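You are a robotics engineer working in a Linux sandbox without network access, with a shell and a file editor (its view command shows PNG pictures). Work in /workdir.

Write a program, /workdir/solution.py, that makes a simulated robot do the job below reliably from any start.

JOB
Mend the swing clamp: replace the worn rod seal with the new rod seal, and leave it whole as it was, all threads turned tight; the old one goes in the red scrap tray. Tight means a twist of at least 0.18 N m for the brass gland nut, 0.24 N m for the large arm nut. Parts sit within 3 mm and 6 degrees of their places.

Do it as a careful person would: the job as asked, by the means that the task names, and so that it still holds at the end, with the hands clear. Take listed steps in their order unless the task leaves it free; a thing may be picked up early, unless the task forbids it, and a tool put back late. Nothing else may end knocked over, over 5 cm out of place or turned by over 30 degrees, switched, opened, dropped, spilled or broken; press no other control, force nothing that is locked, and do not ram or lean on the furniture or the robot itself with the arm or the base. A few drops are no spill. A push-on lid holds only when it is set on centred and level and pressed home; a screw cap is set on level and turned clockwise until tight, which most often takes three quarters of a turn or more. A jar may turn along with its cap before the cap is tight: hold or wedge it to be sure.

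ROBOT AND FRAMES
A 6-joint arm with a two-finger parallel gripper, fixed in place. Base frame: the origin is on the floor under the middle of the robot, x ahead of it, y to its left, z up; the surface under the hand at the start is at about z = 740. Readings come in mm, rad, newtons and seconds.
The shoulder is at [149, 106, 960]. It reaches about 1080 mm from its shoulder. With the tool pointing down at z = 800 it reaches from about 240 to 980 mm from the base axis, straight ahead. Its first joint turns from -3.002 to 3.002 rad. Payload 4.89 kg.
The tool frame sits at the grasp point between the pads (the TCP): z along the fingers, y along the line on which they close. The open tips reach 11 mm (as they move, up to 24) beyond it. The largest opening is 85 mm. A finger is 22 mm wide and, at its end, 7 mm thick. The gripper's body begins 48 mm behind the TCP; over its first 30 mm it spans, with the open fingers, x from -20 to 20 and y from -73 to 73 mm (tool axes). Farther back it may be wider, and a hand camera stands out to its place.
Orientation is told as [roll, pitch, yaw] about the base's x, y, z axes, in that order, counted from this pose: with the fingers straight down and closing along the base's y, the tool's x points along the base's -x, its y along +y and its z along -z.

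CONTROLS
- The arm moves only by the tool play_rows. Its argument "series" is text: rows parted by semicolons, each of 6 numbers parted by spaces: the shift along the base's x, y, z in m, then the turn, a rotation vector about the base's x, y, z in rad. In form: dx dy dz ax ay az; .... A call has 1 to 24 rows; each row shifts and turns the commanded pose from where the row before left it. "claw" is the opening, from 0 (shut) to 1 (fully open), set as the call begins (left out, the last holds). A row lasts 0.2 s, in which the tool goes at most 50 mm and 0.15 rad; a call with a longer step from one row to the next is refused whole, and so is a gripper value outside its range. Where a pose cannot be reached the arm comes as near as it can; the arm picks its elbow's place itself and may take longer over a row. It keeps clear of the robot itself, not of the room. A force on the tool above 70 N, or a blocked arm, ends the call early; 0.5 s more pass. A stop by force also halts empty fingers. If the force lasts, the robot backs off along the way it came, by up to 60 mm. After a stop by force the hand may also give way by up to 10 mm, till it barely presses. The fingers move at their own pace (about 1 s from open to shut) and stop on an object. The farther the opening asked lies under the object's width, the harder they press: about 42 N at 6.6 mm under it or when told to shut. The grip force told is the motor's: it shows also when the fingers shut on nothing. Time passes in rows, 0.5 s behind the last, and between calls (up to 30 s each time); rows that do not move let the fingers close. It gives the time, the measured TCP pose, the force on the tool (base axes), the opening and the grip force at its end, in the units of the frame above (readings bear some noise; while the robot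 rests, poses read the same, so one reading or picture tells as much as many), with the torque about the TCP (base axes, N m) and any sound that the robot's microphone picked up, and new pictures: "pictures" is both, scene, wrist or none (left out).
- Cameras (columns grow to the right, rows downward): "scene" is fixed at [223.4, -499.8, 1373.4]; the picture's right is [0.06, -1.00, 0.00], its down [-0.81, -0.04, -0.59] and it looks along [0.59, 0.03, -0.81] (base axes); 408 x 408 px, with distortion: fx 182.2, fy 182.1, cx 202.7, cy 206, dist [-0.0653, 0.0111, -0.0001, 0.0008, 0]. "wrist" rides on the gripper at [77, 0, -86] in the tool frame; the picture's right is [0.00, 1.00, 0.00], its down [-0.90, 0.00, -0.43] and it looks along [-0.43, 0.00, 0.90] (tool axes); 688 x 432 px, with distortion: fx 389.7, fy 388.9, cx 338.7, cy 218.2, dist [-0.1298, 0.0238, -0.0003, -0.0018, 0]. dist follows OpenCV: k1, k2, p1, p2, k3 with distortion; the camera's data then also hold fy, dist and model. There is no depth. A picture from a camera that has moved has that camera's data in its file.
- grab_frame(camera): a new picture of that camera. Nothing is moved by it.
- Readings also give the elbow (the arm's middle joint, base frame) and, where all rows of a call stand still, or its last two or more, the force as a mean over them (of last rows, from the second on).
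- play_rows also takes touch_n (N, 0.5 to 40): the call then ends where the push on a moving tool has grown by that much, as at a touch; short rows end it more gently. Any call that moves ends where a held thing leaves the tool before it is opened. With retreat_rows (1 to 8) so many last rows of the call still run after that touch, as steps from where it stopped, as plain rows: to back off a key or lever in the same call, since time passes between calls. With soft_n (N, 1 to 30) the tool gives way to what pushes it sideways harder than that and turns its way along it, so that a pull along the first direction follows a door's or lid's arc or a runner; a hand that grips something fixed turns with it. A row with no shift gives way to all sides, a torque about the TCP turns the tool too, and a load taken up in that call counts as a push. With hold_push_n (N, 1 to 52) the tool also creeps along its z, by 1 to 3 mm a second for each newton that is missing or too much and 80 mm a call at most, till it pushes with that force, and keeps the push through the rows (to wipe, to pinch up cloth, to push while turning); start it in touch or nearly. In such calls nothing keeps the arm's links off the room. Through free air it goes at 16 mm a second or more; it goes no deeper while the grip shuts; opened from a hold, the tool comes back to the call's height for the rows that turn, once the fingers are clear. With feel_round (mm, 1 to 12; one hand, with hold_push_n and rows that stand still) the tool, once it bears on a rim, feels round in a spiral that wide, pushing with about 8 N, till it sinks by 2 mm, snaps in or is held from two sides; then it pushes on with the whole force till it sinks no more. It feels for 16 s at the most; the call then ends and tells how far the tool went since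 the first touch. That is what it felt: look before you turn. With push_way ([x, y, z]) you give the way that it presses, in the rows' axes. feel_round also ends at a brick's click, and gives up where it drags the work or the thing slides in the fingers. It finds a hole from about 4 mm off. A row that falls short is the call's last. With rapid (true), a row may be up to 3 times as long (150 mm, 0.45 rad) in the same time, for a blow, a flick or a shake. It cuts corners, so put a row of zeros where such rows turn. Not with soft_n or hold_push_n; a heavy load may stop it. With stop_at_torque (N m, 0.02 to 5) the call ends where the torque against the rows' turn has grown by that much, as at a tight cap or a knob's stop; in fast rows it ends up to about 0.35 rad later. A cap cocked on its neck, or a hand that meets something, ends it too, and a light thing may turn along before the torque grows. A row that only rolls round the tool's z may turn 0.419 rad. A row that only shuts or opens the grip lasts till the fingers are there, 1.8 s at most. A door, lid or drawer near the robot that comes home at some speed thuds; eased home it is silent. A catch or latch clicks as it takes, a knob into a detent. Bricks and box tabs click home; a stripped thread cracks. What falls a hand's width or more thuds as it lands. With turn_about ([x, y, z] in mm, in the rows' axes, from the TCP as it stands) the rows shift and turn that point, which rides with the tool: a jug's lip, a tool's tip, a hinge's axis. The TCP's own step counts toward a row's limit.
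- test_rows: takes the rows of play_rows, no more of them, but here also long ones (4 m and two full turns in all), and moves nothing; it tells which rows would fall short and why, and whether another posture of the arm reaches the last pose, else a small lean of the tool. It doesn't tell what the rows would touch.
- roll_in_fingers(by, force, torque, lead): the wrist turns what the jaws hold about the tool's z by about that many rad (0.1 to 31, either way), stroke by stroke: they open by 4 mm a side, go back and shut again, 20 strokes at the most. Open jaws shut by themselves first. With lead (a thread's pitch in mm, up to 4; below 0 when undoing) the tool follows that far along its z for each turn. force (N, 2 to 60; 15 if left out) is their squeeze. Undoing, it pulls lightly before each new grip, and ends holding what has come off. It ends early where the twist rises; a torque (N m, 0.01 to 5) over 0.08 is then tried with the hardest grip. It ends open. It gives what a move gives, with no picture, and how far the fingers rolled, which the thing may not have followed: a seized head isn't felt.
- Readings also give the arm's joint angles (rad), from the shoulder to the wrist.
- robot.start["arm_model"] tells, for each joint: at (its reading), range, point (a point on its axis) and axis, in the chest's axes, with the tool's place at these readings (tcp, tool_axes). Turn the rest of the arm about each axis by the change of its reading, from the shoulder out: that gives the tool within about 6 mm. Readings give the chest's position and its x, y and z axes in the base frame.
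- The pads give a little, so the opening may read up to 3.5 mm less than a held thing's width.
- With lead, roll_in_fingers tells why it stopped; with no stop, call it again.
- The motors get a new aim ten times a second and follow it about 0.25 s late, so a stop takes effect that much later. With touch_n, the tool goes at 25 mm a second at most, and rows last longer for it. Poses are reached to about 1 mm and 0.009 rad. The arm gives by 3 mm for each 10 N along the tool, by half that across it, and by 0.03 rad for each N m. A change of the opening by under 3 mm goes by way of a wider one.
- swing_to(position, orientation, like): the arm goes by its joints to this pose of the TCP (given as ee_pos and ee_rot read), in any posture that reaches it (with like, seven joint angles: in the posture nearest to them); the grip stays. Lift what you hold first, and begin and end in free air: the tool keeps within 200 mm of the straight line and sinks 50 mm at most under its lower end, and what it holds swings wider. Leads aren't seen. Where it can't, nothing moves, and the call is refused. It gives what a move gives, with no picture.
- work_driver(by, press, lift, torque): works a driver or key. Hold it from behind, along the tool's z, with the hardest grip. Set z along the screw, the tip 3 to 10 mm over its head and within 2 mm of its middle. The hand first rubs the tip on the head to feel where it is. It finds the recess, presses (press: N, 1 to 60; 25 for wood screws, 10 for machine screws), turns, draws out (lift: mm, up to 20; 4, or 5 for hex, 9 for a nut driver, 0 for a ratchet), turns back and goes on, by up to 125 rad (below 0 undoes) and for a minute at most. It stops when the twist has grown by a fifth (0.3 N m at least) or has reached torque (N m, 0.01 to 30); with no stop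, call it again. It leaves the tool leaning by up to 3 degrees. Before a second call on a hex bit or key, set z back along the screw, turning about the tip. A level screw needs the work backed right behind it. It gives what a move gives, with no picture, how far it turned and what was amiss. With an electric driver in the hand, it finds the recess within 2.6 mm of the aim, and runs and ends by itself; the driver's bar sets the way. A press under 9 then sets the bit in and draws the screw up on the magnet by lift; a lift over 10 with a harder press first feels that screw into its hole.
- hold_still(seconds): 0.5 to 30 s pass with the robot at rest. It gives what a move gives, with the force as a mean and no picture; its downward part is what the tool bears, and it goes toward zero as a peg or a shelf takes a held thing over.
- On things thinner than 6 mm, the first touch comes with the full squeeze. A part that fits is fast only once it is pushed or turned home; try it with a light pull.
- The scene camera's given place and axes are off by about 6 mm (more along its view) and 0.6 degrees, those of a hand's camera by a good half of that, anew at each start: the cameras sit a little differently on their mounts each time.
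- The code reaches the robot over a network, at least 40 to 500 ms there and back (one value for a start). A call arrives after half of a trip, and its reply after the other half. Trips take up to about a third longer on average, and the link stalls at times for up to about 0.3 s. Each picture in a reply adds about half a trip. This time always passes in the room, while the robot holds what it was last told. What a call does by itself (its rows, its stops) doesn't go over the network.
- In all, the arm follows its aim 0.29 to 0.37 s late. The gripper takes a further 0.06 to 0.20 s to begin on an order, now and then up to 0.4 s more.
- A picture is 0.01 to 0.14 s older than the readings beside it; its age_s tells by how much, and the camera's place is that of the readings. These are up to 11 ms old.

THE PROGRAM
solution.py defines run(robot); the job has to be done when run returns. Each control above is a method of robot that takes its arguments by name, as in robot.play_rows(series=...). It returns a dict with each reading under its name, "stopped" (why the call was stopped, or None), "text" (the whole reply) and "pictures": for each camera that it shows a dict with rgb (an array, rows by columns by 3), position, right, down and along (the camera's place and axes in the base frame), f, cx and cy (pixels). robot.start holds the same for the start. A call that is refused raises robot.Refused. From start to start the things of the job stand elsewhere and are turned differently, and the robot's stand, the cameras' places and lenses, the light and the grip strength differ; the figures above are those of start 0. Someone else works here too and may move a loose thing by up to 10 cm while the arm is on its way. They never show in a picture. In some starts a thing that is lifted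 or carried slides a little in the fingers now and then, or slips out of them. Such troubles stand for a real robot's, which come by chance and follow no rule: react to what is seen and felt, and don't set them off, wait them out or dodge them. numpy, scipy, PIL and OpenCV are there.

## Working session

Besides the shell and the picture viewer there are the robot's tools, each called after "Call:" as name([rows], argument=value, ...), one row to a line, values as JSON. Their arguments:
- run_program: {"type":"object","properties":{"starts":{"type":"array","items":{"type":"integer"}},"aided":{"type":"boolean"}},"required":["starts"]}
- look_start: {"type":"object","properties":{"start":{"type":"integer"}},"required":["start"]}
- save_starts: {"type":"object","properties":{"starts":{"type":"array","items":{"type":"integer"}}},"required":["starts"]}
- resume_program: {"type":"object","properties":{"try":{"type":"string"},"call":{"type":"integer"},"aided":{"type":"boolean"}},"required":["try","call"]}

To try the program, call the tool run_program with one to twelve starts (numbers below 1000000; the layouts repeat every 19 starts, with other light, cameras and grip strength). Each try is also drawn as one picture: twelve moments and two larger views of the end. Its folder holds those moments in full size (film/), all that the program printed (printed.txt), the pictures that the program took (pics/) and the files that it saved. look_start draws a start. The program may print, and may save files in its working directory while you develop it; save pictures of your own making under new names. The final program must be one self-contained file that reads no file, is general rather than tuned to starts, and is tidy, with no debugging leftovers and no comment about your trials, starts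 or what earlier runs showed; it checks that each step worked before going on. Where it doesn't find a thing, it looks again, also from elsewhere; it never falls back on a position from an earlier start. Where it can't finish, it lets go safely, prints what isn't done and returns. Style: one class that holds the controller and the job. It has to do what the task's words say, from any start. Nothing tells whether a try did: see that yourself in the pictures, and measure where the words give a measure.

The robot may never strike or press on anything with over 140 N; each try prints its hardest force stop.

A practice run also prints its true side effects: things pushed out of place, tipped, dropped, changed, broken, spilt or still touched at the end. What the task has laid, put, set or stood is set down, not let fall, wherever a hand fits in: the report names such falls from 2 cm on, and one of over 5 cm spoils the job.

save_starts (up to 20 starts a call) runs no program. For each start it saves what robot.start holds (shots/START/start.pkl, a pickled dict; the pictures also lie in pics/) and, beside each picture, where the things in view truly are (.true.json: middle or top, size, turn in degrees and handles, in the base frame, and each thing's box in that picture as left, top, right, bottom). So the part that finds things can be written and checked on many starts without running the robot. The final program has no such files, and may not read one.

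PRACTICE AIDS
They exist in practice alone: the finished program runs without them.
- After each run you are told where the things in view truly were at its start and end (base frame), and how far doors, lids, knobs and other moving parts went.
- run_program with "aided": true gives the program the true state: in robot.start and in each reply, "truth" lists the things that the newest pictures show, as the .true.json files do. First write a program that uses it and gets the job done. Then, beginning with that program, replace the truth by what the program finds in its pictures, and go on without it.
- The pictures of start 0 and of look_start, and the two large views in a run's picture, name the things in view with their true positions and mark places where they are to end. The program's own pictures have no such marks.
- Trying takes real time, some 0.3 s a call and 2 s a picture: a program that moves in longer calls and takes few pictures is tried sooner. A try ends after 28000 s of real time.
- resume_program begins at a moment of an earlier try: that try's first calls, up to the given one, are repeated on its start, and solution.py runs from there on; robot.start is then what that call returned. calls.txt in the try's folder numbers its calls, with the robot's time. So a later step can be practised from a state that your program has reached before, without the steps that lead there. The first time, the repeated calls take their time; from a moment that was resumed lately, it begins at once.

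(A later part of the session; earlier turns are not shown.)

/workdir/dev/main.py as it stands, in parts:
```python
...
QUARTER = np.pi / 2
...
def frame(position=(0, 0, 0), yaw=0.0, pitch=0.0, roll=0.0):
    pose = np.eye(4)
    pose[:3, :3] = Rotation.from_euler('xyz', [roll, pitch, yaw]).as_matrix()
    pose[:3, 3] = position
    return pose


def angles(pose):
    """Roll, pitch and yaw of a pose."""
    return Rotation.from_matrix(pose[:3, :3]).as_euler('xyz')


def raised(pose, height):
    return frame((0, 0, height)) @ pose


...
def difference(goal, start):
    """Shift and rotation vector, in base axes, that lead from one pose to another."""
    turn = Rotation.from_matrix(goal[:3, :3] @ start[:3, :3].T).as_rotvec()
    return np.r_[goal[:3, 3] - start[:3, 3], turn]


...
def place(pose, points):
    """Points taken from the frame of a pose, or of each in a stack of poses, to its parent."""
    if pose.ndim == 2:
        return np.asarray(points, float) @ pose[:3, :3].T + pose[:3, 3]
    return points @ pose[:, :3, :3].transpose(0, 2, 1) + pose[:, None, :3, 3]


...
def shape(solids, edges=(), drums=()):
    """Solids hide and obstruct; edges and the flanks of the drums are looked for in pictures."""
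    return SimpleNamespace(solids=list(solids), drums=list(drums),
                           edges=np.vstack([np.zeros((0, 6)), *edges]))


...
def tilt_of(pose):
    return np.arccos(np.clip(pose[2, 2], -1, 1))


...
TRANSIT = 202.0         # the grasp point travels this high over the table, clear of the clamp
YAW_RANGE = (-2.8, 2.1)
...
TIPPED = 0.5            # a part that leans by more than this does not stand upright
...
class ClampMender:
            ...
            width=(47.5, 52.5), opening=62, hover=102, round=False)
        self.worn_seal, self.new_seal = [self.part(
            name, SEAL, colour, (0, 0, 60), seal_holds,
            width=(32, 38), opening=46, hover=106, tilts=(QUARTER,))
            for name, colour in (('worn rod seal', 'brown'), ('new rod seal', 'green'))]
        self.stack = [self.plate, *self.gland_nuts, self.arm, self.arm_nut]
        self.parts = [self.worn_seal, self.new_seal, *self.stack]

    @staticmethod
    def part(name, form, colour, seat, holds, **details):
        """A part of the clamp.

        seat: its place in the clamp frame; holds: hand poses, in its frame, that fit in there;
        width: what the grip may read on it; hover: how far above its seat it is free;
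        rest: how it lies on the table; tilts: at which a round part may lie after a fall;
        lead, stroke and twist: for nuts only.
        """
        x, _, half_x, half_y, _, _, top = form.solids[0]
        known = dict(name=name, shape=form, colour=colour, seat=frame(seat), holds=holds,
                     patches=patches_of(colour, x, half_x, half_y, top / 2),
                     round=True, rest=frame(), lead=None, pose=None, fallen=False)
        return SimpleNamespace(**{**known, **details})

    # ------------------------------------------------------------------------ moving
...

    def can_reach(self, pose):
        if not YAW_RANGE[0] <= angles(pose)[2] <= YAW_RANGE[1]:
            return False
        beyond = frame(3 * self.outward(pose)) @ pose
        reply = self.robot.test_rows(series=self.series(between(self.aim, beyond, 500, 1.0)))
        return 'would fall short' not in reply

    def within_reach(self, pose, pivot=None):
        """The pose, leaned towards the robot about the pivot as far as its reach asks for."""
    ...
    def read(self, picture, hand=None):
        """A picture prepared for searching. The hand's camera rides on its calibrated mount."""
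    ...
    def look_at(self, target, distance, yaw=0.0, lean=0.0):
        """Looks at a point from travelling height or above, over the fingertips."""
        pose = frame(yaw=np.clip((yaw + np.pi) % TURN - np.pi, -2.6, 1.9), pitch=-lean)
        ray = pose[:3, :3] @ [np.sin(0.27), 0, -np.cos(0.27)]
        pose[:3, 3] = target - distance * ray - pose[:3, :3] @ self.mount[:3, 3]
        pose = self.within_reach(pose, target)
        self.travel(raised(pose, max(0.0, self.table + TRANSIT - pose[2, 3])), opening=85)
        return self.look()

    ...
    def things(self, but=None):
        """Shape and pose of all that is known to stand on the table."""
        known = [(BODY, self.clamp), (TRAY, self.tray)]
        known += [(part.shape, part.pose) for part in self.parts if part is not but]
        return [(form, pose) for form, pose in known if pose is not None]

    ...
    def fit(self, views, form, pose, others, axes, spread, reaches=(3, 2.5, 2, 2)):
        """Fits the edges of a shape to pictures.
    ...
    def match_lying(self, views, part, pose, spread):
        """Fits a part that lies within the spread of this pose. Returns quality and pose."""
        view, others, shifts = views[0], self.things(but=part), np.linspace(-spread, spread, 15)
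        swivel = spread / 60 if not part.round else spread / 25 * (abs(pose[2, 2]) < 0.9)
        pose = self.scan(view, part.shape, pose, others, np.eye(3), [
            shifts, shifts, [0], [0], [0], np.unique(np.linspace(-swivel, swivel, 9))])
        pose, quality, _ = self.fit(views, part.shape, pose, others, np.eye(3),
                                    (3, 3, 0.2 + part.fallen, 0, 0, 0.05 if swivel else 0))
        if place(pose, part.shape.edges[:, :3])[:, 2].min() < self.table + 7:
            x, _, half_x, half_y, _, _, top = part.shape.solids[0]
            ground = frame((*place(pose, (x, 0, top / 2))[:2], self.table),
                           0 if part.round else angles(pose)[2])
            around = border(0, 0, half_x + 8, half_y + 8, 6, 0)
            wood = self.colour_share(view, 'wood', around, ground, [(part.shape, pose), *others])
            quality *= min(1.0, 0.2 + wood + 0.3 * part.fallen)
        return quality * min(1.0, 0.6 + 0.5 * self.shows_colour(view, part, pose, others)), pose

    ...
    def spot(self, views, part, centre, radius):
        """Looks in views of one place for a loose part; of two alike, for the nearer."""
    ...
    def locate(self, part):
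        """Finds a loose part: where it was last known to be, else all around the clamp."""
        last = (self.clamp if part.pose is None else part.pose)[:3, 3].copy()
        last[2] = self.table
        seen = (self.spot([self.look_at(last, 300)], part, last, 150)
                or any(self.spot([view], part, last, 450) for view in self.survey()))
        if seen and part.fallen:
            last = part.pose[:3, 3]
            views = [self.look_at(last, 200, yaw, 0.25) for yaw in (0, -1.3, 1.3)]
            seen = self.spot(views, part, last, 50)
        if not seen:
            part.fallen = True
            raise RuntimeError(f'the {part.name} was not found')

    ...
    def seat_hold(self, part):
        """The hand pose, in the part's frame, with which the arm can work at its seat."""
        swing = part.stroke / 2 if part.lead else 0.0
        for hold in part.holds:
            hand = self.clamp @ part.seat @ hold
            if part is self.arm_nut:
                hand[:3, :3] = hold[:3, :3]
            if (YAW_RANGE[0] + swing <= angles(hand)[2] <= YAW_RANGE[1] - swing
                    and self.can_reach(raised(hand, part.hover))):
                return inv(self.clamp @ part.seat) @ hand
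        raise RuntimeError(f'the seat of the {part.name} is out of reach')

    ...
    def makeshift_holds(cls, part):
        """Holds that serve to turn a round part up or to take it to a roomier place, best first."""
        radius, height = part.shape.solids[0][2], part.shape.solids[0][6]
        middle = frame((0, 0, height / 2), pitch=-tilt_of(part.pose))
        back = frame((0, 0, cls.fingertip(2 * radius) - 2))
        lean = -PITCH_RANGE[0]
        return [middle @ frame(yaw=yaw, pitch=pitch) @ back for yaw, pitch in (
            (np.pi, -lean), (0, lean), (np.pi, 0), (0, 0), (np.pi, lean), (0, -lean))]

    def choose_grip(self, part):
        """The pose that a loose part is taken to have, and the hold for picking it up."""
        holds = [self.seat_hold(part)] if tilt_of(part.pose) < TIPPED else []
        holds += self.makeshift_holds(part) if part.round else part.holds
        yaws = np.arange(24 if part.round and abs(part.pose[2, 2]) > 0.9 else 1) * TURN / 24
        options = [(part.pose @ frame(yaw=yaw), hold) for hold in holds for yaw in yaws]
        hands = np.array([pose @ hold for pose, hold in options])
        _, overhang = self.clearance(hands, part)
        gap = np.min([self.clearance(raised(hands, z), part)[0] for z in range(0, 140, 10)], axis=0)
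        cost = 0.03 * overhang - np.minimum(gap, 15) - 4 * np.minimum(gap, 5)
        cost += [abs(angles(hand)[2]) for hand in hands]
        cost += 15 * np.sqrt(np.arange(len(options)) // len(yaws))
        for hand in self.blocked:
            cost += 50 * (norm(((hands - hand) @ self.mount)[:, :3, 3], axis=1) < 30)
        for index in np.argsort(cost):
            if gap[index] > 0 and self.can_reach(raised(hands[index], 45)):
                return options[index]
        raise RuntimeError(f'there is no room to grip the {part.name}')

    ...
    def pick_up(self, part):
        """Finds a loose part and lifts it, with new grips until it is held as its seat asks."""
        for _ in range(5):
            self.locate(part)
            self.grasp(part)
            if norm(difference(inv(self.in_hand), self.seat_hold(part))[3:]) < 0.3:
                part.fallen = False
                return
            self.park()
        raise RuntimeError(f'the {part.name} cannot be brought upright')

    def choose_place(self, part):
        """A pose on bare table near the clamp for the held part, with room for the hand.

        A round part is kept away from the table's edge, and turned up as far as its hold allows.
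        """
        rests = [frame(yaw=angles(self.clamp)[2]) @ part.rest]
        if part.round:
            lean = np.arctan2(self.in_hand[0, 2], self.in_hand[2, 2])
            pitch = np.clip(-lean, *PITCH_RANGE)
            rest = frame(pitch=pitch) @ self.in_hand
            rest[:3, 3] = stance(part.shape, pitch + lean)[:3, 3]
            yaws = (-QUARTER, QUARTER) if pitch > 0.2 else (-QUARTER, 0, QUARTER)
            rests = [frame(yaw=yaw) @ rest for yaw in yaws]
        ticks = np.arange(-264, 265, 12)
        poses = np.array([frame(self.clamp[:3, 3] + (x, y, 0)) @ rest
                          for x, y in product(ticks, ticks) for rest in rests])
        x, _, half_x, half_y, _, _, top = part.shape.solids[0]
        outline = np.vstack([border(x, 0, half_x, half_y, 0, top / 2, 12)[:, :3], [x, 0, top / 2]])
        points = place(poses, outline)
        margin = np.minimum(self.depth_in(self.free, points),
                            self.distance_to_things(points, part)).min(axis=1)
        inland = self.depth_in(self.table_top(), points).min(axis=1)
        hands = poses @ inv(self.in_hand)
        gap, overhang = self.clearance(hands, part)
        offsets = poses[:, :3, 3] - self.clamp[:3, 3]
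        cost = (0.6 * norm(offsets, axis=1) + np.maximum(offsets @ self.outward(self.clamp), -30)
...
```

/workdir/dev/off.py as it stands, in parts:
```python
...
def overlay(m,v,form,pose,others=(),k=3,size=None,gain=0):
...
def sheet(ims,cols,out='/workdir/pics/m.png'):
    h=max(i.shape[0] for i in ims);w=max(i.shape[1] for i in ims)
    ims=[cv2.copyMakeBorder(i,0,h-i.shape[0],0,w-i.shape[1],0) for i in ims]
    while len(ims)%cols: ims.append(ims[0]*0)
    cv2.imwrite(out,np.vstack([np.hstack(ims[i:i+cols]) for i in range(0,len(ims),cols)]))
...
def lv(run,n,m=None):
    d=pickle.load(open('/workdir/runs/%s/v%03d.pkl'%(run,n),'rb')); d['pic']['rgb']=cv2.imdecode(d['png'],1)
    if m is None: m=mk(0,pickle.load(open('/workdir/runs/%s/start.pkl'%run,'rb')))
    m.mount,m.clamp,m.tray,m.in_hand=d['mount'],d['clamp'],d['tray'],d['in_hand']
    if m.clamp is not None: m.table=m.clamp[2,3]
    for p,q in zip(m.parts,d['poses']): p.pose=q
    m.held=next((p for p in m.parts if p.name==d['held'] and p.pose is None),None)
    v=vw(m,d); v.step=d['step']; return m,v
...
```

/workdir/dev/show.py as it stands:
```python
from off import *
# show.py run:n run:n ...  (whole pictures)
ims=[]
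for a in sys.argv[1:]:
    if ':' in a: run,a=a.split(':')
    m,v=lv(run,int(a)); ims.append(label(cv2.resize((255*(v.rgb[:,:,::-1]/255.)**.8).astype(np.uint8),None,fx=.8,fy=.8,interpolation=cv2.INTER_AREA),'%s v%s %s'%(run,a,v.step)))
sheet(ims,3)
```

View /workdir/pics/m.png

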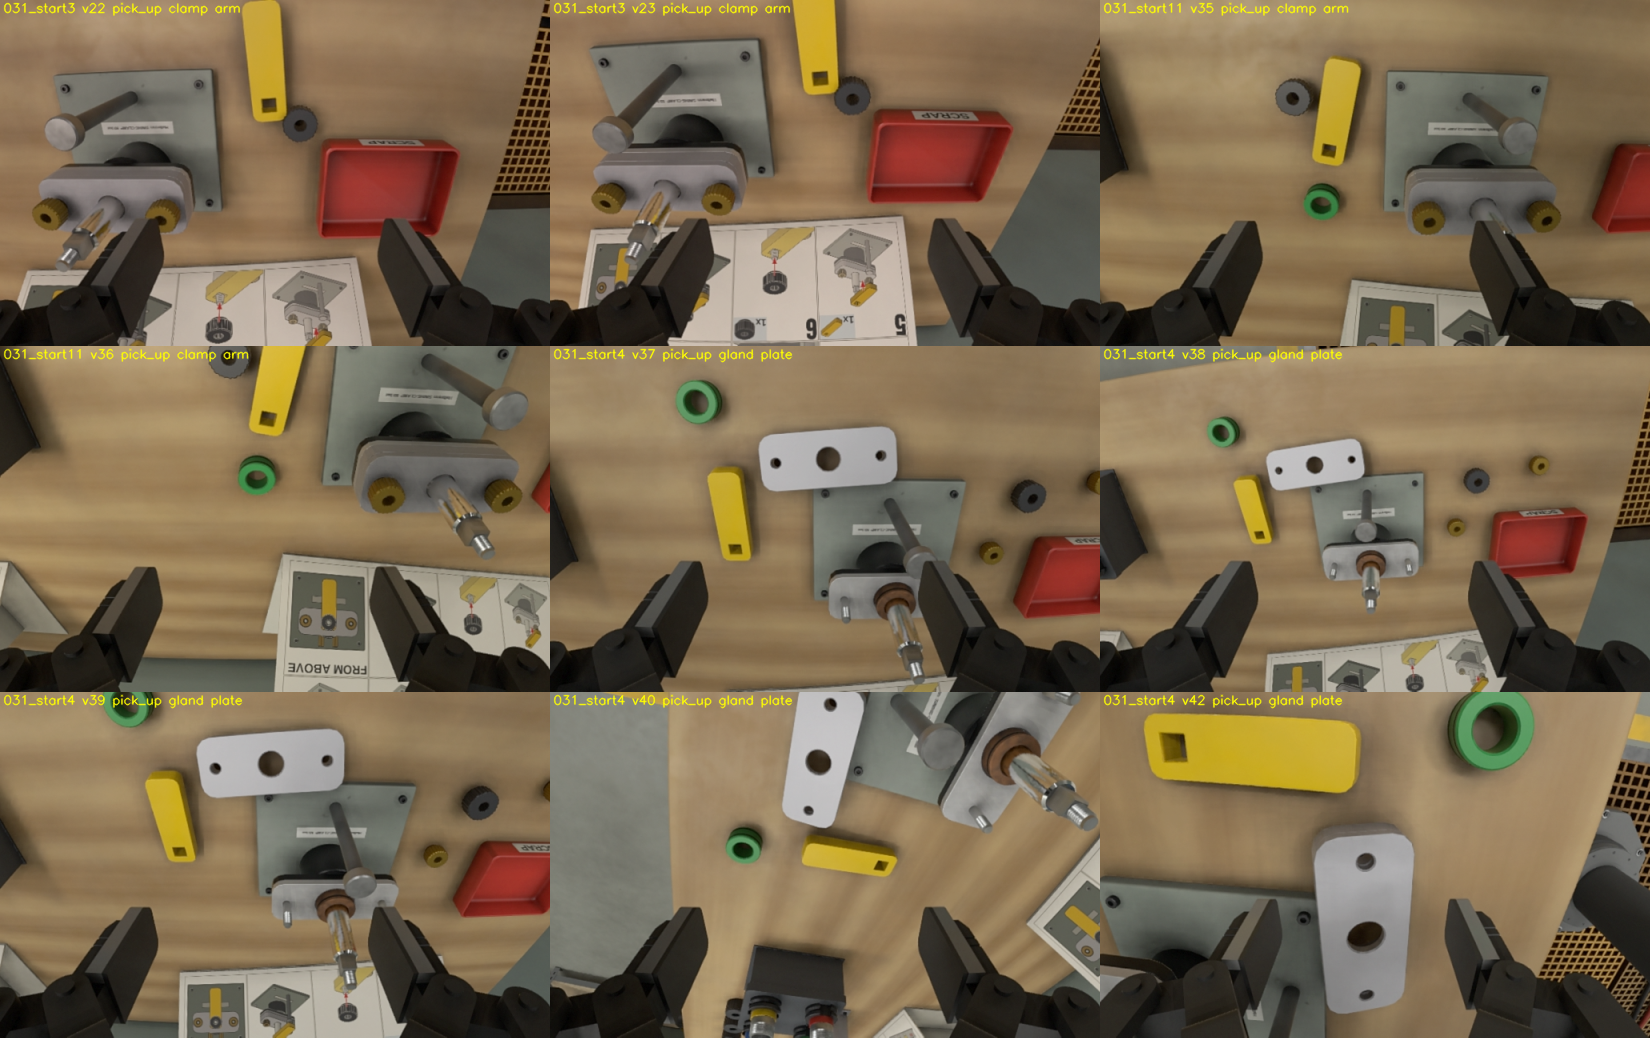

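```bash
cd /workdir/dev; python3 - <<'EOF'
s=open('main.py').read()
def rep(a,b):
    global s
    assert s.count(a)==1,a
    s=s.replace(a,b)
rep('''        pose[:3, 3] = target - distance * ray - pose[:3, :3] @ self.mount[:3, 3]
        pose = self.within_reach(pose, target)
''','''        pose[:3, 3] = target - pose[:3, :3] @ self.mount[:3, 3]
        pose[:3, 3] -= ray * max(distance, (pose[2, 3] - self.table - TRANSIT) / ray[2])
        pose = self.within_reach(pose, target)
''')
rep('''        pose, quality, _ = self.fit(views, part.shape, pose, others, np.eye(3),
                                    (3, 3, 0.2 + part.fallen, 0, 0, 0.05 if swivel else 0))
        if place''','''        freedom = (3, 3, 0.2 + part.fallen, 0, 0, 0.05 if swivel else 0)
        pose, quality, _ = self.fit(views, part.shape, pose, others, np.eye(3), freedom)
        if part.fallen and not part.round and 0.25 < quality < 0.8:
            leaning, better, _ = self.fit(views, part.shape, pose, others, np.eye(3),
                                          (3, 3, 4, 0.1, 0.1, 0.05), (6, 5, 4, 3, 3, 2.5, 2, 2))
            if better > quality + 0.05:
                pose, quality = leaning, better
        if place''')
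rep('''            last = part.pose[:3, 3]
            views = [self.look_at(last, 200, yaw, 0.25) for yaw in (0, -1.3, 1.3)]
            seen = self.spot(views, part, last, 50)
''','''            last = place(part.pose, (part.shape.solids[0][0], 0, 0))
            views = [self.look_at(last, 200, yaw, 0.2) for yaw in (0, -1.3, 1.3)]
            for other in self.parts:
                if other is not part and other.pose is not None:
                    if norm(other.pose[:3, 3] - last) < 130 and other.pose[2, 3] < self.table + 30:
                        self.spot(views[:1], other, other.pose[:3, 3], 150)
            seen = self.spot(views, part, last, 50 if part.round else 150)
''')
rep('''        """Finds a loose part: where it was last known to be, else all around the clamp."""
''','''        """Finds a loose part: where it was last known to be, else all around the clamp.

        One that has fallen is seen from three sides, and so are the parts it may have knocked.
        """
''')
rep('''        """Holds that serve to turn a round part up or to take it to a roomier place, best first."""
        radius, height = part.shape.solids[0][2], part.shape.solids[0][6]
''','''        """Holds that serve to turn a part up or to take it to a roomier place, best first."""
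        x, _, radius, half_y, _, _, height = part.shape.solids[0]
        if not part.round:
            return [frame((x, 0, hold[2, 3]), angles(hold)[2]) @ frame((along, 0, 0))
                    for along in np.array([0, 0.6, -0.6]) * max(radius, half_y)
                    for hold in part.holds]
''')
rep('''        holds = [self.seat_hold(part)] if tilt_of(part.pose) < TIPPED else []
        holds += self.makeshift_holds(part) if part.round else part.holds
''','''        holds = [self.seat_hold(part)] if tilt_of(part.pose) < TIPPED else []
        holds += self.makeshift_holds(part)
''')
rep('''            if norm(difference(inv(self.in_hand), self.seat_hold(part))[3:]) < 0.3:
''','''            error = difference(inv(self.in_hand), self.seat_hold(part))
            if norm(error[:3]) < 12 and norm(error[3:]) < 0.3:
''')
rep('''        rests = [frame(yaw=angles(self.clamp)[2]) @ part.rest]
        if part.round:
''','''        if part.round:
''')
rep('''            rests = [frame(yaw=yaw) @ rest for yaw in yaws]
''','''            rests = [frame(yaw=yaw) @ rest for yaw in yaws]
        else:
            rests = [frame(yaw=angles(self.clamp)[2] + turn) @ part.rest
                     for turn in (0, -QUARTER, QUARTER)]
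            rests = [rest for rest in rests if self.can_turn_to(rest @ inv(self.in_hand))][:1]
''')
rep('''    def can_reach(self, pose):
        if not YAW_RANGE[0] <= angles(pose)[2] <= YAW_RANGE[1]:
            return False
''','''    @staticmethod
    def can_turn_to(pose, spare=0.0):
        return YAW_RANGE[0] + spare <= angles(pose)[2] <= YAW_RANGE[1] - spare

    def can_reach(self, pose):
        if not self.can_turn_to(pose):
            return False
''')
rep('''            if (YAW_RANGE[0] + swing <= angles(hand)[2] <= YAW_RANGE[1] - swing
                    and self.can_reach(raised(hand, part.hover))):
''','''            if self.can_turn_to(hand, swing) and self.can_reach(raised(hand, part.hover)):
''')
open('main.py','w').write(s)
EOF
cat > dbg.py <<'EOF'
from off import *
def go(run,ns,name,rad=150):
    m=None; vs=[]
    for n in ns: m,v=lv(run,n,m); vs.append(v)
    p=getattr(m,name); p.fallen=True; t=[x for x in vs[0].truth if x['name']==p.name][0]
    t0=time.time(); r=m.spot(vs,p,np.array(t['centre'])+(5,-8,0),rad)
    q=m.match_lying(vs,p,p.pose,2)[0]
    print(run,ns,r,'q%.2f'%q,place(p.pose,(p.shape.solids[0][0],0,9 if name=='plate' else 4.5))-t['centre'],np.degrees(angles(p.pose)),'tilt %.1f'%np.degrees(tilt_of(p.pose)),t['yaw'],t['tilt'],'%.1fs'%(time.time()-t0))
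    return overlay(m,vs[0],p.shape,p.pose,m.things(p),size=300)
ims=[go('031_start4',n,'plate') for n in ([37],[38],[39,40,41],[42],[43],[45],[46,47,48],[20],[21,22,23],[63,64,65])]
ims+=[go('031_start17',n,'plate') for n in ([21],[22,23,24])]
ims+=[go('031_start3',n,'arm') for n in ([22],[23,24,25])]
ims+=[go('031_start11',n,'arm') for n in ([14],[15,16,17],[35],[36,37,38])]
sheet(ims,6)
EOF
python3 dbg.py
```

```text
031_start4 [37] True q0.73 [-1.01 -0.25  1.91] [ 2.5  -9.16  4.42] tilt 9.5 -86.0 13 1.1s
031_start4 [38] True q0.83 [-0.64  0.    0.41] [-1.82 -9.46  4.29] tilt 9.6 -86.0 13 0.9s
031_start4 [39, 40, 41] True q0.71 [-0.38  0.09  0.84] [   0.     10.31 -175.72] tilt 10.3 -86.0 13 1.3s
031_start4 [42] True q0.65 [-0.79  0.65 -2.04] [0.  0.  4.3] tilt 0.0 -86.0 13 0.8s
031_start4 [43] True q0.72 [-0.88 -0.97  1.89] [  2.25 -10.51   3.48] tilt 10.7 -87.0 13 1.3s
031_start4 [45] True q0.67 [-2.62 -5.7  -6.22] [-0.98 -8.88  3.77] tilt 8.9 -87.0 13 0.7s
031_start4 [46, 47, 48] True q0.67 [-0.19 -0.84  0.65] [  0.22 -10.67   3.32] tilt 10.7 -87.0 13 1.4s
031_start4 [20] True q0.79 [-0.77 -0.49  1.06] [ 0.    0.   24.35] tilt 0.0 -66.0 0 1.1s
031_start4 [21, 22, 23] True q0.72 [-0.31 -0.44  0.4 ] [ 0.    0.   24.22] tilt 0.0 -66.0 0 1.6s
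031_start4 [63, 64, 65] True q0.76 [ 0.07 -0.14  0.23] [0.  0.  0.1] tilt 0.0 -90.0 0 1.6s
031_start17 [21] True q0.81 [-0.91  0.39  0.73] [ 0.    0.   -3.15] tilt 0.0 -93.0 0 1.0s
031_start17 [22, 23, 24] True q0.76 [-0.52  0.62 -0.4 ] [ 0.    0.   -3.13] tilt 0.0 -93.0 0 1.6s
031_start3 [22] True q0.87 [-0.41 -0.05  1.85] [-0.    5.96  4.22] tilt 6.0 -86.0 6 0.5s
031_start3 [23, 24, 25] True q0.98 [-0.32 -0.24  0.45] [-0.    5.96  4.19] tilt 6.0 -86.0 6 1.0s
031_start11 [14] True q0.90 [-1.28  0.02  1.89] [ 0.    5.96 -0.05] tilt 6.0 -90.0 6 0.6s
031_start11 [15, 16, 17] True q0.97 [-0.63 -0.25  0.74] [ 0.    5.96 -0.09] tilt 6.0 -90.0 6 0.9s
031_start11 [35] True q0.96 [-0.4   0.13  1.71] [  0.     5.96 -11.79] tilt 6.0 -102.0 6 0.6s
031_start11 [36, 37, 38] True q0.97 [-0.19 -0.07  0.73] [  0.     5.96 -11.89] tilt 6.0 -102.0 6 0.9s
```

View /workdir/pics/m.png

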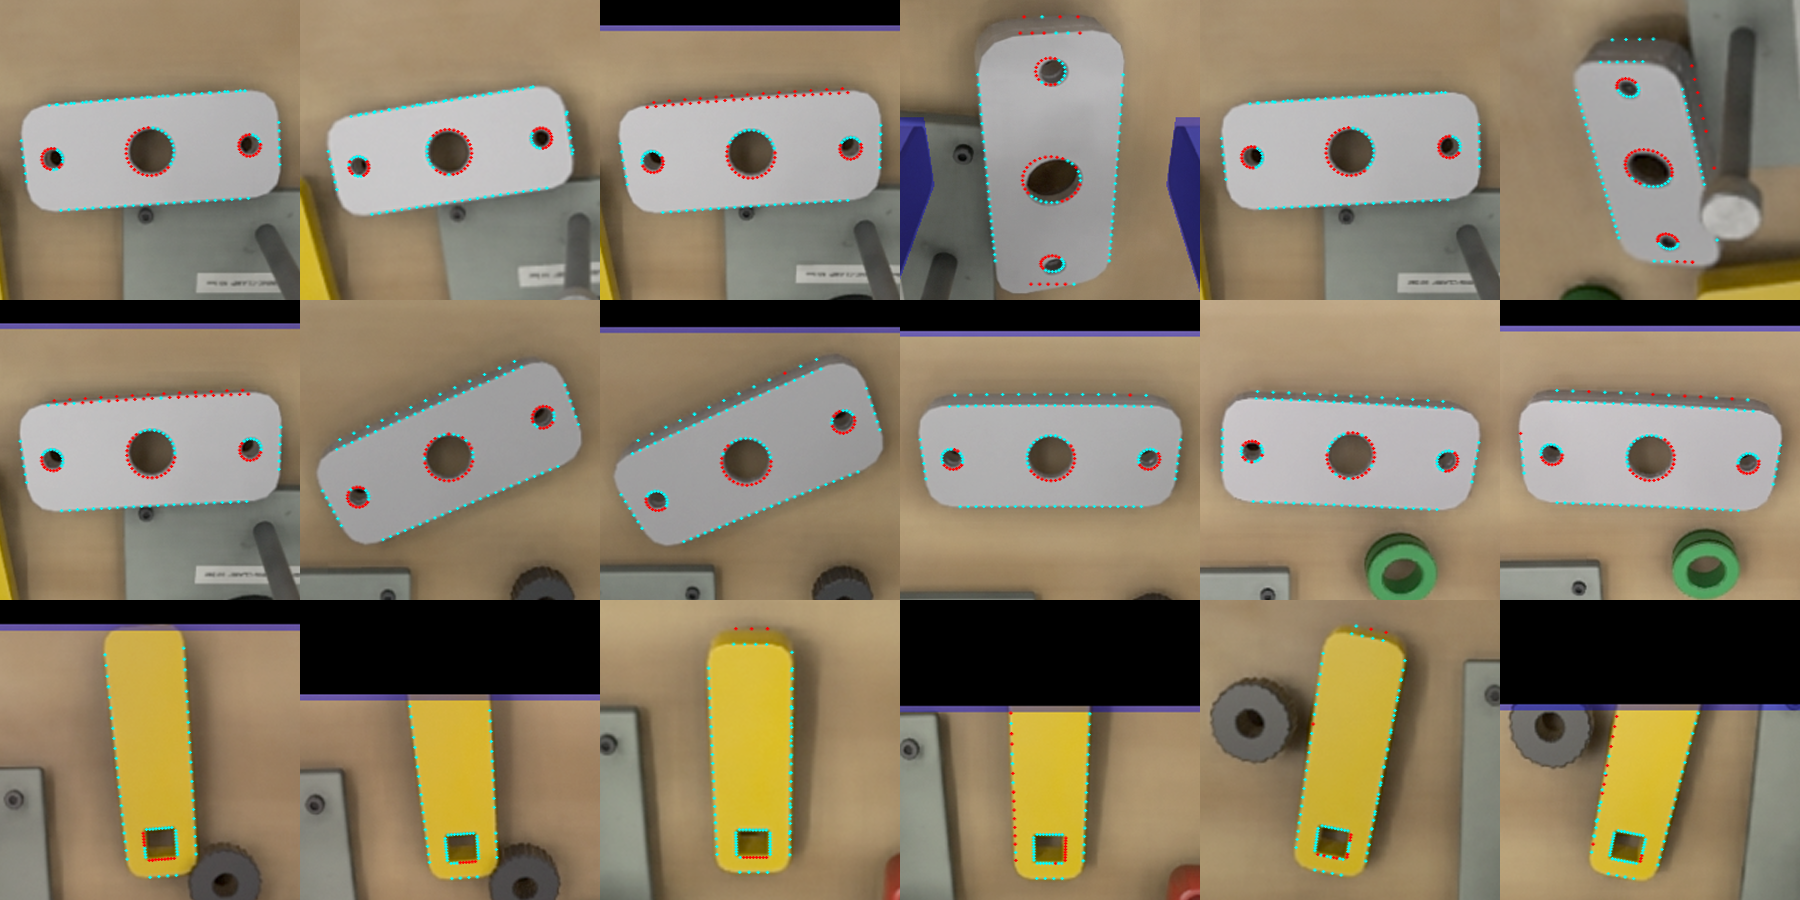

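```bash
cd /workdir; cat dev/main.py dev/wrap.py dev/wrap_drop2.py > solution.py; python3 -c "import solution"; awk 'length>100' dev/main.py; cp dev/main.py dev/main_v6.py
```

```text
(no output)
```

Call:
run_program(starts=[3,4,11,17], aided=true)

```text
start 3: the program ran to its end; ended at 460 s after 258 calls; force stops 0; side effects: none; picture: runs/032_start3/film.png
truly, at the start (base frame, mm): new rod seal middle [765.0, -367.0, 749.0], turned 164.0 degrees; gland plate middle [840.0, -170.0, 815.0], turned -90.0 degrees; clamp arm middle [805.0, -170.0, 871.0], turned -90.0 degrees; brass gland nut middle [840.0, -216.0, 833.0], turned -90.0 degrees; large arm nut middle [840.0, -170.0, 893.0], turned -90.0 degrees; scrap top [860.0, 70.0, 744.0], turned -90.0 degrees
truly, at the end (base frame, mm): new rod seal middle [706.0, -389.0, 749.0], turned -162.0 degrees; gland plate middle [840.0, -170.0, 815.0], turned -90.0 degrees; clamp arm middle [801.0, -403.0, 755.0], turned 37.0 degrees; brass gland nut middle [840.0, -124.0, 833.0], turned -90.0 degrees; brass gland nut middle [840.0, -216.0, 833.0], turned -90.0 degrees; large arm nut middle [781.0, -21.0, 750.0], turned 173.0 degrees; scrap top [860.0, 70.0, 744.0], turned -90.0 degrees; red scrap tray middle [860.0, 70.0, 755.0], turned -90.0 degrees; leaflet middle [1068.0, -145.0, 873.0], turned -86.0 degrees
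Setback: the fingers did not close on the clamp arm.
Setback: the clamp arm was not found.
Setback: the clamp arm was not found.
Setback: the clamp arm was not found.
Setback: the clamp arm was not found.
Setback: the clamp arm was not found.
Setback: the clamp arm was not found.
Setback: the clamp arm was not found.

start 4: the program ran to its end; ended at 910 s after 492 calls; force stops 0; side effects: cl gland was dropped, not set down; picture: runs/032_start4/film.png
truly, at the start (base frame, mm): new rod seal middle [672.0, -392.0, 749.0], turned -174.0 degrees; gland plate middle [840.0, -220.0, 815.0], turned -90.0 degrees; clamp arm middle [805.0, -220.0, 871.0], turned -90.0 degrees; scrap top [860.0, 20.0, 744.0], turned -90.0 degrees
truly, at the end (base frame, mm): new rod seal middle [672.0, -392.0, 749.0], turned -174.0 degrees; gland plate middle [791.0, -324.0, 765.0], turned -83.0 degrees; clamp arm middle [780.0, -380.0, 749.0], turned -88.0 degrees; brass gland nut middle [829.0, -99.0, 749.0], turned -128.0 degrees; brass gland nut middle [743.0, 9.0, 749.0], turned 42.0 degrees; large arm nut middle [754.0, -76.0, 750.0], turned 158.0 degrees; worn rod seal middle [840.0, -220.0, 809.0], turned -90.0 degrees; scrap top [860.0, 20.0, 744.0], turned -90.0 degrees; red scrap tray middle [860.0, 20.0, 755.0], turned -90.0 degrees
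Setback: the gland plate was not found.
Setback: the gland plate was not found.
Setback: the gland plate was not found.
Setback: the gland plate was not found.
Setback: the gland plate was not found.
Setback: the gland plate was not found.
Setback: a place is out of reach.
Setback: a place is out of reach.

start 11: the program ran to its end; ended at 476 s after 251 calls; force stops 0; side effects: cl arm was dropped, not set down; picture: runs/032_start11/film.png
truly, at the start (base frame, mm): new rod seal middle [777.0, -310.0, 749.0], turned 63.0 degrees; gland plate middle [740.0, -170.0, 815.0], turned -90.0 degrees; clamp arm middle [705.0, -170.0, 871.0], turned -90.0 degrees; brass gland nut middle [740.0, -124.0, 833.0], turned -90.0 degrees; brass gland nut middle [740.0, -216.0, 833.0], turned -90.0 degrees; large arm nut middle [740.0, -170.0, 893.0], turned -90.0 degrees; scrap top [760.0, 70.0, 744.0], turned -90.0 degrees; red scrap tray middle [760.0, 70.0, 755.0], turned -90.0 degrees
truly, at the end (base frame, mm): new rod seal middle [777.0, -310.0, 749.0], turned 63.0 degrees; gland plate middle [740.0, -170.0, 815.0], turned -90.0 degrees; clamp arm middle [635.0, -314.0, 748.0], turned -90.0 degrees; brass gland nut middle [740.0, -124.0, 833.0], turned -90.0 degrees; brass gland nut middle [740.0, -216.0, 833.0], turned -90.0 degrees; large arm nut middle [754.0, -387.0, 750.0], turned 38.0 degrees; scrap top [760.0, 70.0, 744.0], turned -90.0 degrees; red scrap tray middle [760.0, 70.0, 755.0], turned -90.0 degrees

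start 17: the program ran to its end; ended at 1310 s after 642 calls; force stops 0; side effects: cl gland was dropped, not set down; picture: runs/032_start17/film.png
truly, at the start (base frame, mm): new rod seal middle [644.0, -137.0, 749.0], turned -81.0 degrees; gland plate middle [740.0, -270.0, 815.0], turned -90.0 degrees; clamp arm middle [705.0, -270.0, 871.0], turned -90.0 degrees; brass gland nut middle [740.0, -224.0, 833.0], turned -90.0 degrees; brass gland nut middle [740.0, -316.0, 833.0], turned -90.0 degrees; large arm nut middle [740.0, -270.0, 893.0], turned -90.0 degrees; scrap top [760.0, -30.0, 744.0], turned -90.0 degrees; red scrap tray middle [760.0, -30.0, 755.0], turned -90.0 degrees
truly, at the end (base frame, mm): new rod seal middle [644.0, -137.0, 749.0], turned -81.0 degrees; gland plate middle [711.0, -361.0, 756.0], turned -29.0 degrees; clamp arm middle [610.0, -52.0, 748.0], turned -90.0 degrees; brass gland nut middle [654.0, -499.0, 749.0], turned -43.0 degrees; brass gland nut middle [740.0, -138.0, 749.0], turned -48.0 degrees; large arm nut middle [674.0, -415.0, 750.0], turned 157.0 degrees; worn rod seal middle [740.0, -270.0, 809.0], turned -90.0 degrees; scrap top [760.0, -30.0, 744.0], turned -90.0 degrees; red scrap tray middle [760.0, -30.0, 755.0], turned -90.0 degrees; leaflet middle [941.0, -211.0, 873.0], turned -89.0 degrees
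Setback: the gland plate was not found.
Setback: the gland plate was not found.
Setback: the gland plate was not found.
Setback: the gland plate was not found.
Setback: the gland plate was not found.
Setback: the gland plate was not found.
Setback: the gland plate was not found.
Setback: the gland plate was not found.
```

```bash
cd /workdir/runs; for r in 032_start3 032_start11 032_start4 032_start17; do echo == $r; grep -v share $r/log.txt | grep -E "DROP|SPOT|PRINT|FAILED|slid" | cut -c1-190 | awk '/False None/{if(++n>3) next} {print}' | awk '/not found/{if(++k>2) next} {print}' | tail -n +3 | head -34; done
```

```text
== 032_start3
   176 DROP (-110, 130, 177, 0.3, 0) clamp arm
   183   SPOT v14 clamp arm True (array([752.05, -36.9 , 750.87]), array([0.1 , 0.01, 0.99])) [([717.0, -40.0, 748.0], -85.0, 6)]
   198   SPOT v15 large arm nut True (array([780.49, -21.15, 749.08]), array([0., 0., 1.])) [([781.0, -21.0, 750.0], 173.0, 0)]
   198   SPOT v15 clamp arm True (array([752.24, -37.12, 749.6 ]), array([0.1 , 0.01, 0.99])) [([717.0, -40.0, 748.0], -85.0, 6)]
   219 DROP (-50, -90, 177, 0, 0) clamp arm
   227   SPOT v19 clamp arm True (array([ 818.96, -371.83,  746.39]), array([ 0.18, -0.03,  0.98])) [([801.0, -403.0, 753.0], -25.0, 45)]
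   242   SPOT v20 new rod seal True (array([ 705.78, -388.94,  749.1 ]), array([0., 0., 1.])) [([706.0, -389.0, 749.0], -162.0, 0)]
   242   SPOT v20 clamp arm True (array([ 818.08, -368.64,  750.35]), array([ 0.17, -0.06,  0.98])) [([801.0, -403.0, 753.0], -25.0, 45)]
   262 PRINT Setback: the fingers did not close on the clamp arm.
   275   SPOT v24 clamp arm False None [([801.0, -403.0, 755.0], 37.0, 90)]
   280   SPOT v25 clamp arm True (array([ 791.11, -421.31,  750.24]), array([-0.04, -0.1 ,  0.99])) [([801.0, -403.0, 755.0], 37.0, 90)]
   297   SPOT v26 new rod seal True (array([ 705.59, -388.64,  749.08]), array([0., 0., 1.])) [([706.0, -389.0, 749.0], -162.0, 0)]
   297   SPOT v26 clamp arm False None [([801.0, -403.0, 755.0], 37.0, 90)]
   297 PRINT Setback: the clamp arm was not found.
   304   SPOT v29 clamp arm True (array([ 791.26, -441.85,  750.3 ]), array([-0.04, -0.1 ,  0.99])) [([801.0, -403.0, 755.0], 37.0, 90)]
   319   SPOT v30 new rod seal True (array([ 705.65, -388.77,  749.08]), array([0., 0., 1.])) [([706.0, -389.0, 749.0], -162.0, 0)]
   319   SPOT v30 clamp arm False None [([801.0, -403.0, 755.0], 37.0, 90)]
   319 PRINT Setback: the clamp arm was not found.
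   331   SPOT v34 clamp arm True (array([ 815.42, -372.24,  755.49]), array([-0.19,  0.13,  0.97])) [([801.0, -403.0, 755.0], 37.0, 90)]
   348   SPOT v35 new rod seal True (array([ 705.98, -388.73,  749.09]), array([0., 0., 1.])) [([706.0, -389.0, 749.0], -162.0, 0)]
   354   SPOT v38 clamp arm True (array([ 825.  , -367.78,  750.18]), array([0.04, 0.09, 0.99])) [([801.0, -403.0, 755.0], 37.0, 90)]
   368   SPOT v39 new rod seal True (array([ 705.64, -388.48,  749.08]), array([0., 0., 1.])) [([706.0, -389.0, 749.0], -162.0, 0)]
   380   SPOT v43 clamp arm True (array([ 817.09, -366.5 ,  752.61]), array([-0.06,  0.15,  0.99])) [([801.0, -403.0, 755.0], 37.0, 90)]
   398   SPOT v44 new rod seal True (array([ 705.95, -388.91,  749.08]), array([0., 0., 1.])) [([706.0, -389.0, 749.0], -162.0, 0)]
   408   SPOT v48 clamp arm True (array([ 820.26, -362.55,  754.27]), array([-0.15,  0.17,  0.97])) [([801.0, -403.0, 755.0], 37.0, 90)]
   425   SPOT v49 new rod seal True (array([ 705.69, -388.79,  749.09]), array([0., 0., 1.])) [([706.0, -389.0, 749.0], -162.0, 0)]
   437   SPOT v53 clamp arm True (array([ 815.18, -372.66,  753.11]), array([-0.11,  0.11,  0.99])) [([801.0, -403.0, 755.0], 37.0, 90)]
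   455   SPOT v54 new rod seal True (array([ 705.92, -388.72,  749.09]), array([0., 0., 1.])) [([706.0, -389.0, 749.0], -162.0, 0)]
   455 FAILED 8 attempts failed
== 032_start11
   176 DROP (-110, 130, 177, 0.3, 0) clamp arm
   183   SPOT v14 clamp arm True (array([688.36, -32.87, 750.41]), array([0.1 , 0.02, 0.99])) [([654.0, -40.0, 748.0], -78.0, 6)]
   198   SPOT v15 clamp arm True (array([688.63, -32.84, 749.73]), array([0.1 , 0.02, 0.99])) [([654.0, -40.0, 748.0], -78.0, 6)]
   218 DROP (-50, -90, 177, 0, 0) clamp arm
   228   SPOT v19 clamp arm True (array([ 685.13, -386.53,  747.24]), array([-0.12, -0.03,  0.99])) [([677.0, -346.0, 751.0], -170.0, 180)]
   245   SPOT v20 new rod seal True (array([ 775.38, -310.32,  748.87]), array([0., 0., 1.])) [([777.0, -310.0, 749.0], 63.0, 0)]
   245   SPOT v20 large arm nut True (array([ 753.61, -387.31,  748.86]), array([0., 0., 1.])) [([754.0, -387.0, 750.0], 38.0, 0)]
   245   SPOT v20 clamp arm True (array([ 670.9 , -311.63,  748.1 ]), array([-0.04, -0.  ,  1.  ])) [([677.0, -346.0, 751.0], -170.0, 180)]
   265 DROP (-90, -50, 177, -0.3, 0) clamp arm
   276   SPOT v24 clamp arm True (array([ 627.72, -401.63,  750.12]), array([-0.07, -0.08,  0.99])) [([651.0, -375.0, 748.0], 140.0, 6)]
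   292   SPOT v25 large arm nut True (array([ 753.37, -387.61,  748.86]), array([0., 0., 1.])) [([754.0, -387.0, 750.0], 38.0, 0)]
   292   SPOT v25 clamp arm True (array([ 627.78, -401.92,  749.59]), array([-0.07, -0.08,  0.99])) [([651.0, -375.0, 748.0], 140.0, 6)]
   319 DROP (-20, 35, 177, 0, 0) clamp arm
   332   SPOT v29 clamp arm True (array([607.68, -42.96, 750.2 ]), array([-0.1 ,  0.  ,  0.99])) [([643.0, -43.0, 748.0], 90.0, 6)]
   347   SPOT v30 clamp arm True (array([607.48, -42.78, 749.56]), array([-0.1 ,  0.  ,  0.99])) [([643.0, -43.0, 748.0], 90.0, 6)]
   378   slid clamp arm True [-0.4   0.   -1.67 -0.    1.2  -0.  ]
   401   SPOT v35 clamp arm True (array([ 571.87, -243.74,  750.06]), array([-0.  , -0.1 ,  0.99])) [([572.0, -208.0, 748.0], 180.0, 6)]
   416   SPOT v36 clamp arm True (array([ 571.85, -243.38,  749.58]), array([-0.  , -0.1 ,  0.99])) [([572.0, -208.0, 748.0], 180.0, 6)]
   448   slid clamp arm True [ 0.06  0.07 -0.38 -0.    0.35  0.  ]
   454   slid clamp arm True [-0.02 -0.06  0.01 -0.    0.08 -0.  ]
== 032_start4
   183   slid clamp arm True [-0.33 -0.03 -0.43 -0.   -0.03  0.  ]
   356   slid brass gland nut True [ 1.05 -0.07  0.12  0.    0.14 -0.  ]
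   521   slid brass gland nut True [ 0.54 -0.09 -2.59  0.   -0.92  0.  ]
   549 DROP (-160, 60, 177, 0.3, 0) gland plate
   561   SPOT v20 gland plate True (array([ 675.18, -101.58,  749.8 ]), array([0., 0., 1.])) [([676.0, -101.0, 749.0], -84.0, 0)]
   577   SPOT v21 brass gland nut True (array([742.33,   8.9 , 749.03]), array([0., 0., 1.])) [([829.0, -99.0, 749.0], -128.0, 0), ([743.0, 9.0, 749.0], 42.0, 0)]
   577   SPOT v21 large arm nut True (array([753.67, -76.5 , 749.02]), array([0., 0., 1.])) [([754.0, -76.0, 750.0], 158.0, 0)]
   577   SPOT v21 gland plate True (array([ 675.38, -101.47,  749.22]), array([0., 0., 1.])) [([676.0, -101.0, 749.0], -84.0, 0)]
   600 DROP (-110, -70, 177, 0, 0) gland plate
   614   SPOT v25 gland plate True (array([ 705.86, -282.89,  749.94]), array([0., 0., 1.])) [([706.0, -283.0, 749.0], -76.0, 0)]
   627   SPOT v26 new rod seal True (array([ 671.84, -392.78,  749.04]), array([0., 0., 1.])) [([672.0, -392.0, 749.0], -174.0, 0)]
   627   SPOT v26 gland plate True (array([ 706.04, -283.04,  749.23]), array([0., 0., 1.])) [([706.0, -283.0, 749.0], -76.0, 0)]
   657   slid gland plate True [ 0.09  0.21 -0.35 -0.    0.5  -0.  ]
   679   SPOT v31 gland plate True (array([659.95, -99.77, 749.72]), array([0., 0., 1.])) [([660.0, -99.0, 749.0], -90.0, 0)]
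   696   SPOT v32 large arm nut True (array([753.8 , -76.67, 749.02]), array([0., 0., 1.])) [([754.0, -76.0, 750.0], 158.0, 0)]
   696   SPOT v32 gland plate True (array([660.12, -99.67, 749.02]), array([0., 0., 1.])) [([660.0, -99.0, 749.0], -90.0, 0)]
   720 DROP (-50, -100, 177, -0.3, 0) gland plate
   734   SPOT v36 gland plate False None [([791.0, -324.0, 765.0], -83.0, 7)]
   738   SPOT v37 gland plate True (array([ 798.02, -329.48,  750.2 ]), array([-0.01,  0.11,  0.99])) [([791.0, -324.0, 765.0], -83.0, 7)]
   756   SPOT v38 clamp arm True (array([ 813.95, -379.55,  750.29]), array([0.1 , 0.  , 0.99])) [([780.0, -380.0, 749.0], -88.0, 6)]
   756   SPOT v38 gland plate False None [([791.0, -324.0, 765.0], -83.0, 7)]
   756 PRINT Setback: the gland plate was not found.
   762   SPOT v41 gland plate True (array([ 792.57, -325.3 ,  761.52]), array([0.04, 0.04, 1.  ])) [([791.0, -324.0, 765.0], -83.0, 7)]
   778   SPOT v42 clamp arm True (array([ 814.02, -379.71,  750.28]), array([0.1 , 0.  , 0.99])) [([780.0, -380.0, 749.0], -88.0, 6)]
   778   SPOT v42 gland plate False None [([791.0, -324.0, 765.0], -83.0, 7)]
   778 PRINT Setback: the gland plate was not found.
   784   SPOT v45 gland plate True (array([ 791.79, -325.39,  763.62]), array([0.07, 0.04, 1.  ])) [([791.0, -324.0, 765.0], -83.0, 7)]
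   801   SPOT v46 clamp arm True (array([ 814.12, -379.59,  750.29]), array([0.1 , 0.  , 0.99])) [([780.0, -380.0, 749.0], -88.0, 6)]
   808   SPOT v49 gland plate True (array([ 793.73, -325.03,  758.84]), array([0.02, 0.02, 1.  ])) [([791.0, -324.0, 765.0], -83.0, 7)]
   822   SPOT v50 clamp arm True (array([ 813.94, -379.57,  750.28]), array([0.1 , 0.  , 0.99])) [([780.0, -380.0, 749.0], -88.0, 6)]
   836   SPOT v54 gland plate True (array([ 798.4 , -329.61,  749.93]), array([-0.01,  0.12,  0.99])) [([791.0, -324.0, 765.0], -83.0, 7)]
   855   SPOT v55 clamp arm True (array([ 814.03, -379.73,  750.28]), array([0.1 , 0.  , 0.99])) [([780.0, -380.0, 749.0], -88.0, 6)]
   862   SPOT v58 gland plate True (array([ 791.94, -325.26,  762.9 ]), array([0.06, 0.04, 1.  ])) [([791.0, -324.0, 765.0], -83.0, 7)]
   879   SPOT v59 clamp arm True (array([ 814.11, -379.75,  750.28]), array([0.1 , 0.  , 0.99])) [([780.0, -380.0, 749.0], -88.0, 6)]
== 032_start17
   191   slid clamp arm True [-0.35 -0.04  0.01  0.    0.15  0.  ]
   376   slid brass gland nut True [ 0.42 -0.08  0.7   0.   -0.05 -0.  ]
   550   slid brass gland nut True [ 1.08 -0.11 -1.69 -0.   -0.23  0.  ]
   583 DROP (-160, 60, 177, 0.3, 0) gland plate
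   592   SPOT v20 gland plate True (array([ 556.67, -182.35,  749.65]), array([0., 0., 1.])) [([557.0, -182.0, 749.0], -19.0, 180)]
   611   SPOT v21 new rod seal True (array([ 642.74, -136.95,  749.14]), array([0., 0., 1.])) [([644.0, -137.0, 749.0], -81.0, 0)]
   611   SPOT v21 gland plate True (array([ 556.67, -182.22,  749.22]), array([0., 0., 1.])) [([557.0, -182.0, 749.0], -19.0, 180)]
   632 DROP (-110, -70, 177, 0, 0) gland plate
   645   SPOT v25 gland plate True (array([ 554.8 , -271.59,  749.7 ]), array([0., 0., 1.])) [([555.0, -271.0, 749.0], -170.0, 180)]
   663   SPOT v26 gland plate True (array([ 555.08, -270.98,  749.52]), array([0., 0., 1.])) [([555.0, -271.0, 749.0], -170.0, 180)]
   693   slid gland plate True [ 0.17 -0.01 -0.54 -0.   -0.12 -0.  ]
   718   SPOT v31 gland plate True (array([ 559.3 , -412.51,  749.95]), array([0., 0., 1.])) [([560.0, -413.0, 749.0], -90.0, 180)]
   733   SPOT v32 brass gland nut True (array([ 653.67, -497.79,  749.13]), array([0., 0., 1.])) [([654.0, -499.0, 749.0], -43.0, 0), ([740.0, -138.0, 749.0], -48.0, 0)]
   733   SPOT v32 large arm nut True (array([ 668.78, -414.48,  749.12]), array([0., 0., 1.])) [([669.0, -415.0, 750.0], 158.0, 0)]
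   733   SPOT v32 gland plate True (array([ 559.57, -412.62,  749.38]), array([0., 0., 1.])) [([560.0, -413.0, 749.0], -90.0, 180)]
   758 DROP (-50, -100, 177, -0.3, 0) gland plate
   772   SPOT v36 gland plate False None [([711.0, -361.0, 756.0], -29.0, 171)]
   778   SPOT v37 gland plate False None [([711.0, -361.0, 756.0], -29.0, 171)]
   786   SPOT v38 gland plate False None [([711.0, -361.0, 756.0], -29.0, 171)]
   822   SPOT v42 gland plate True (array([ 718.79, -367.25,  749.44]), array([-0.05, -0.07,  1.  ])) [([711.0, -361.0, 756.0], -29.0, 171)]
   840   SPOT v43 large arm nut True (array([ 674.21, -414.74,  749.14]), array([0., 0., 1.])) [([674.0, -415.0, 750.0], 157.0, 0)]
   840 PRINT Setback: the gland plate was not found.
   892   SPOT v52 gland plate True (array([ 718.5 , -366.95,  750.03]), array([-0.05, -0.07,  1.  ])) [([711.0, -361.0, 756.0], -29.0, 171)]
   911   SPOT v53 large arm nut True (array([ 674.08, -414.73,  749.13]), array([0., 0., 1.])) [([674.0, -415.0, 750.0], 157.0, 0)]
   911 PRINT Setback: the gland plate was not found.
  1015   SPOT v68 gland plate True (array([ 905.79, -396.99,  750.11]), array([ 0.03, -0.1 ,  0.99])) [([711.0, -361.0, 756.0], -29.0, 171)]
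  1069   SPOT v75 gland plate True (array([865.59, -39.98, 749.05]), array([0., 0., 1.])) [([711.0, -361.0, 756.0], -29.0, 171)]
  1136   SPOT v84 gland plate True (array([ 712.86, -358.67,  752.73]), array([-0.06, -0.19,  0.98])) [([711.0, -361.0, 756.0], -29.0, 171)]
  1154   SPOT v85 large arm nut True (array([ 673.99, -414.89,  749.13]), array([0., 0., 1.])) [([674.0, -415.0, 750.0], 157.0, 0)]
  1208   SPOT v94 gland plate True (array([ 712.2 , -365.14,  745.99]), array([ 0.07, -0.1 ,  0.99])) [([711.0, -361.0, 756.0], -29.0, 171)]
  1228   SPOT v95 large arm nut True (array([ 673.95, -414.59,  749.14]), array([0., 0., 1.])) [([674.0, -415.0, 750.0], 157.0, 0)]
  1284   SPOT v104 gland plate True (array([ 718.55, -366.8 ,  749.8 ]), array([-0.05, -0.08,  1.  ])) [([711.0, -361.0, 756.0], -29.0, 171)]
  1304   SPOT v105 large arm nut True (array([ 673.99, -414.6 ,  749.14]), array([0., 0., 1.])) [([674.0, -415.0, 750.0], 157.0, 0)]
  1304 FAILED 8 attempts failed
```

```bash
cd /workdir/dev; python3 show.py 032_start11:20 23 032_start3:20 26 032_start4:42 43 032_start17:43 44 45; grep -v share ../runs/032_start4/log.txt | grep -v "  fit" | tail -12 | cut -c1-180
```

```text
   862   SPOT v58 gland plate True (array([ 791.94, -325.26,  762.9 ]), array([0.06, 0.04, 1.  ])) [([791.0, -324.0, 765.0], -83.0, 7)]
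   879   SPOT v59 clamp arm True (array([ 814.11, -379.75,  750.28]), array([0.1 , 0.  , 0.99])) [([780.0, -380.0, 749.0], -88.0, 6)]
   879   SPOT v59 gland plate False None [([791.0, -324.0, 765.0], -83.0, 7)]
   879 PRINT Setback: the gland plate was not found.
   879 RECOVER
   885   SPOT v62 gland plate False None [([791.0, -324.0, 765.0], -83.0, 7)]
   891   SPOT v63 gland plate True (array([1125.65, -417.16,  748.61]), array([-0.03,  0.05,  1.  ])) [([791.0, -324.0, 765.0], -83.0, 7)]
   905 PRINT Setback: a place is out of reach.
   905 RECOVER
   905 PRINT Setback: a place is out of reach.
   905 FAILED 8 attempts failed
   905 RECOVER
```

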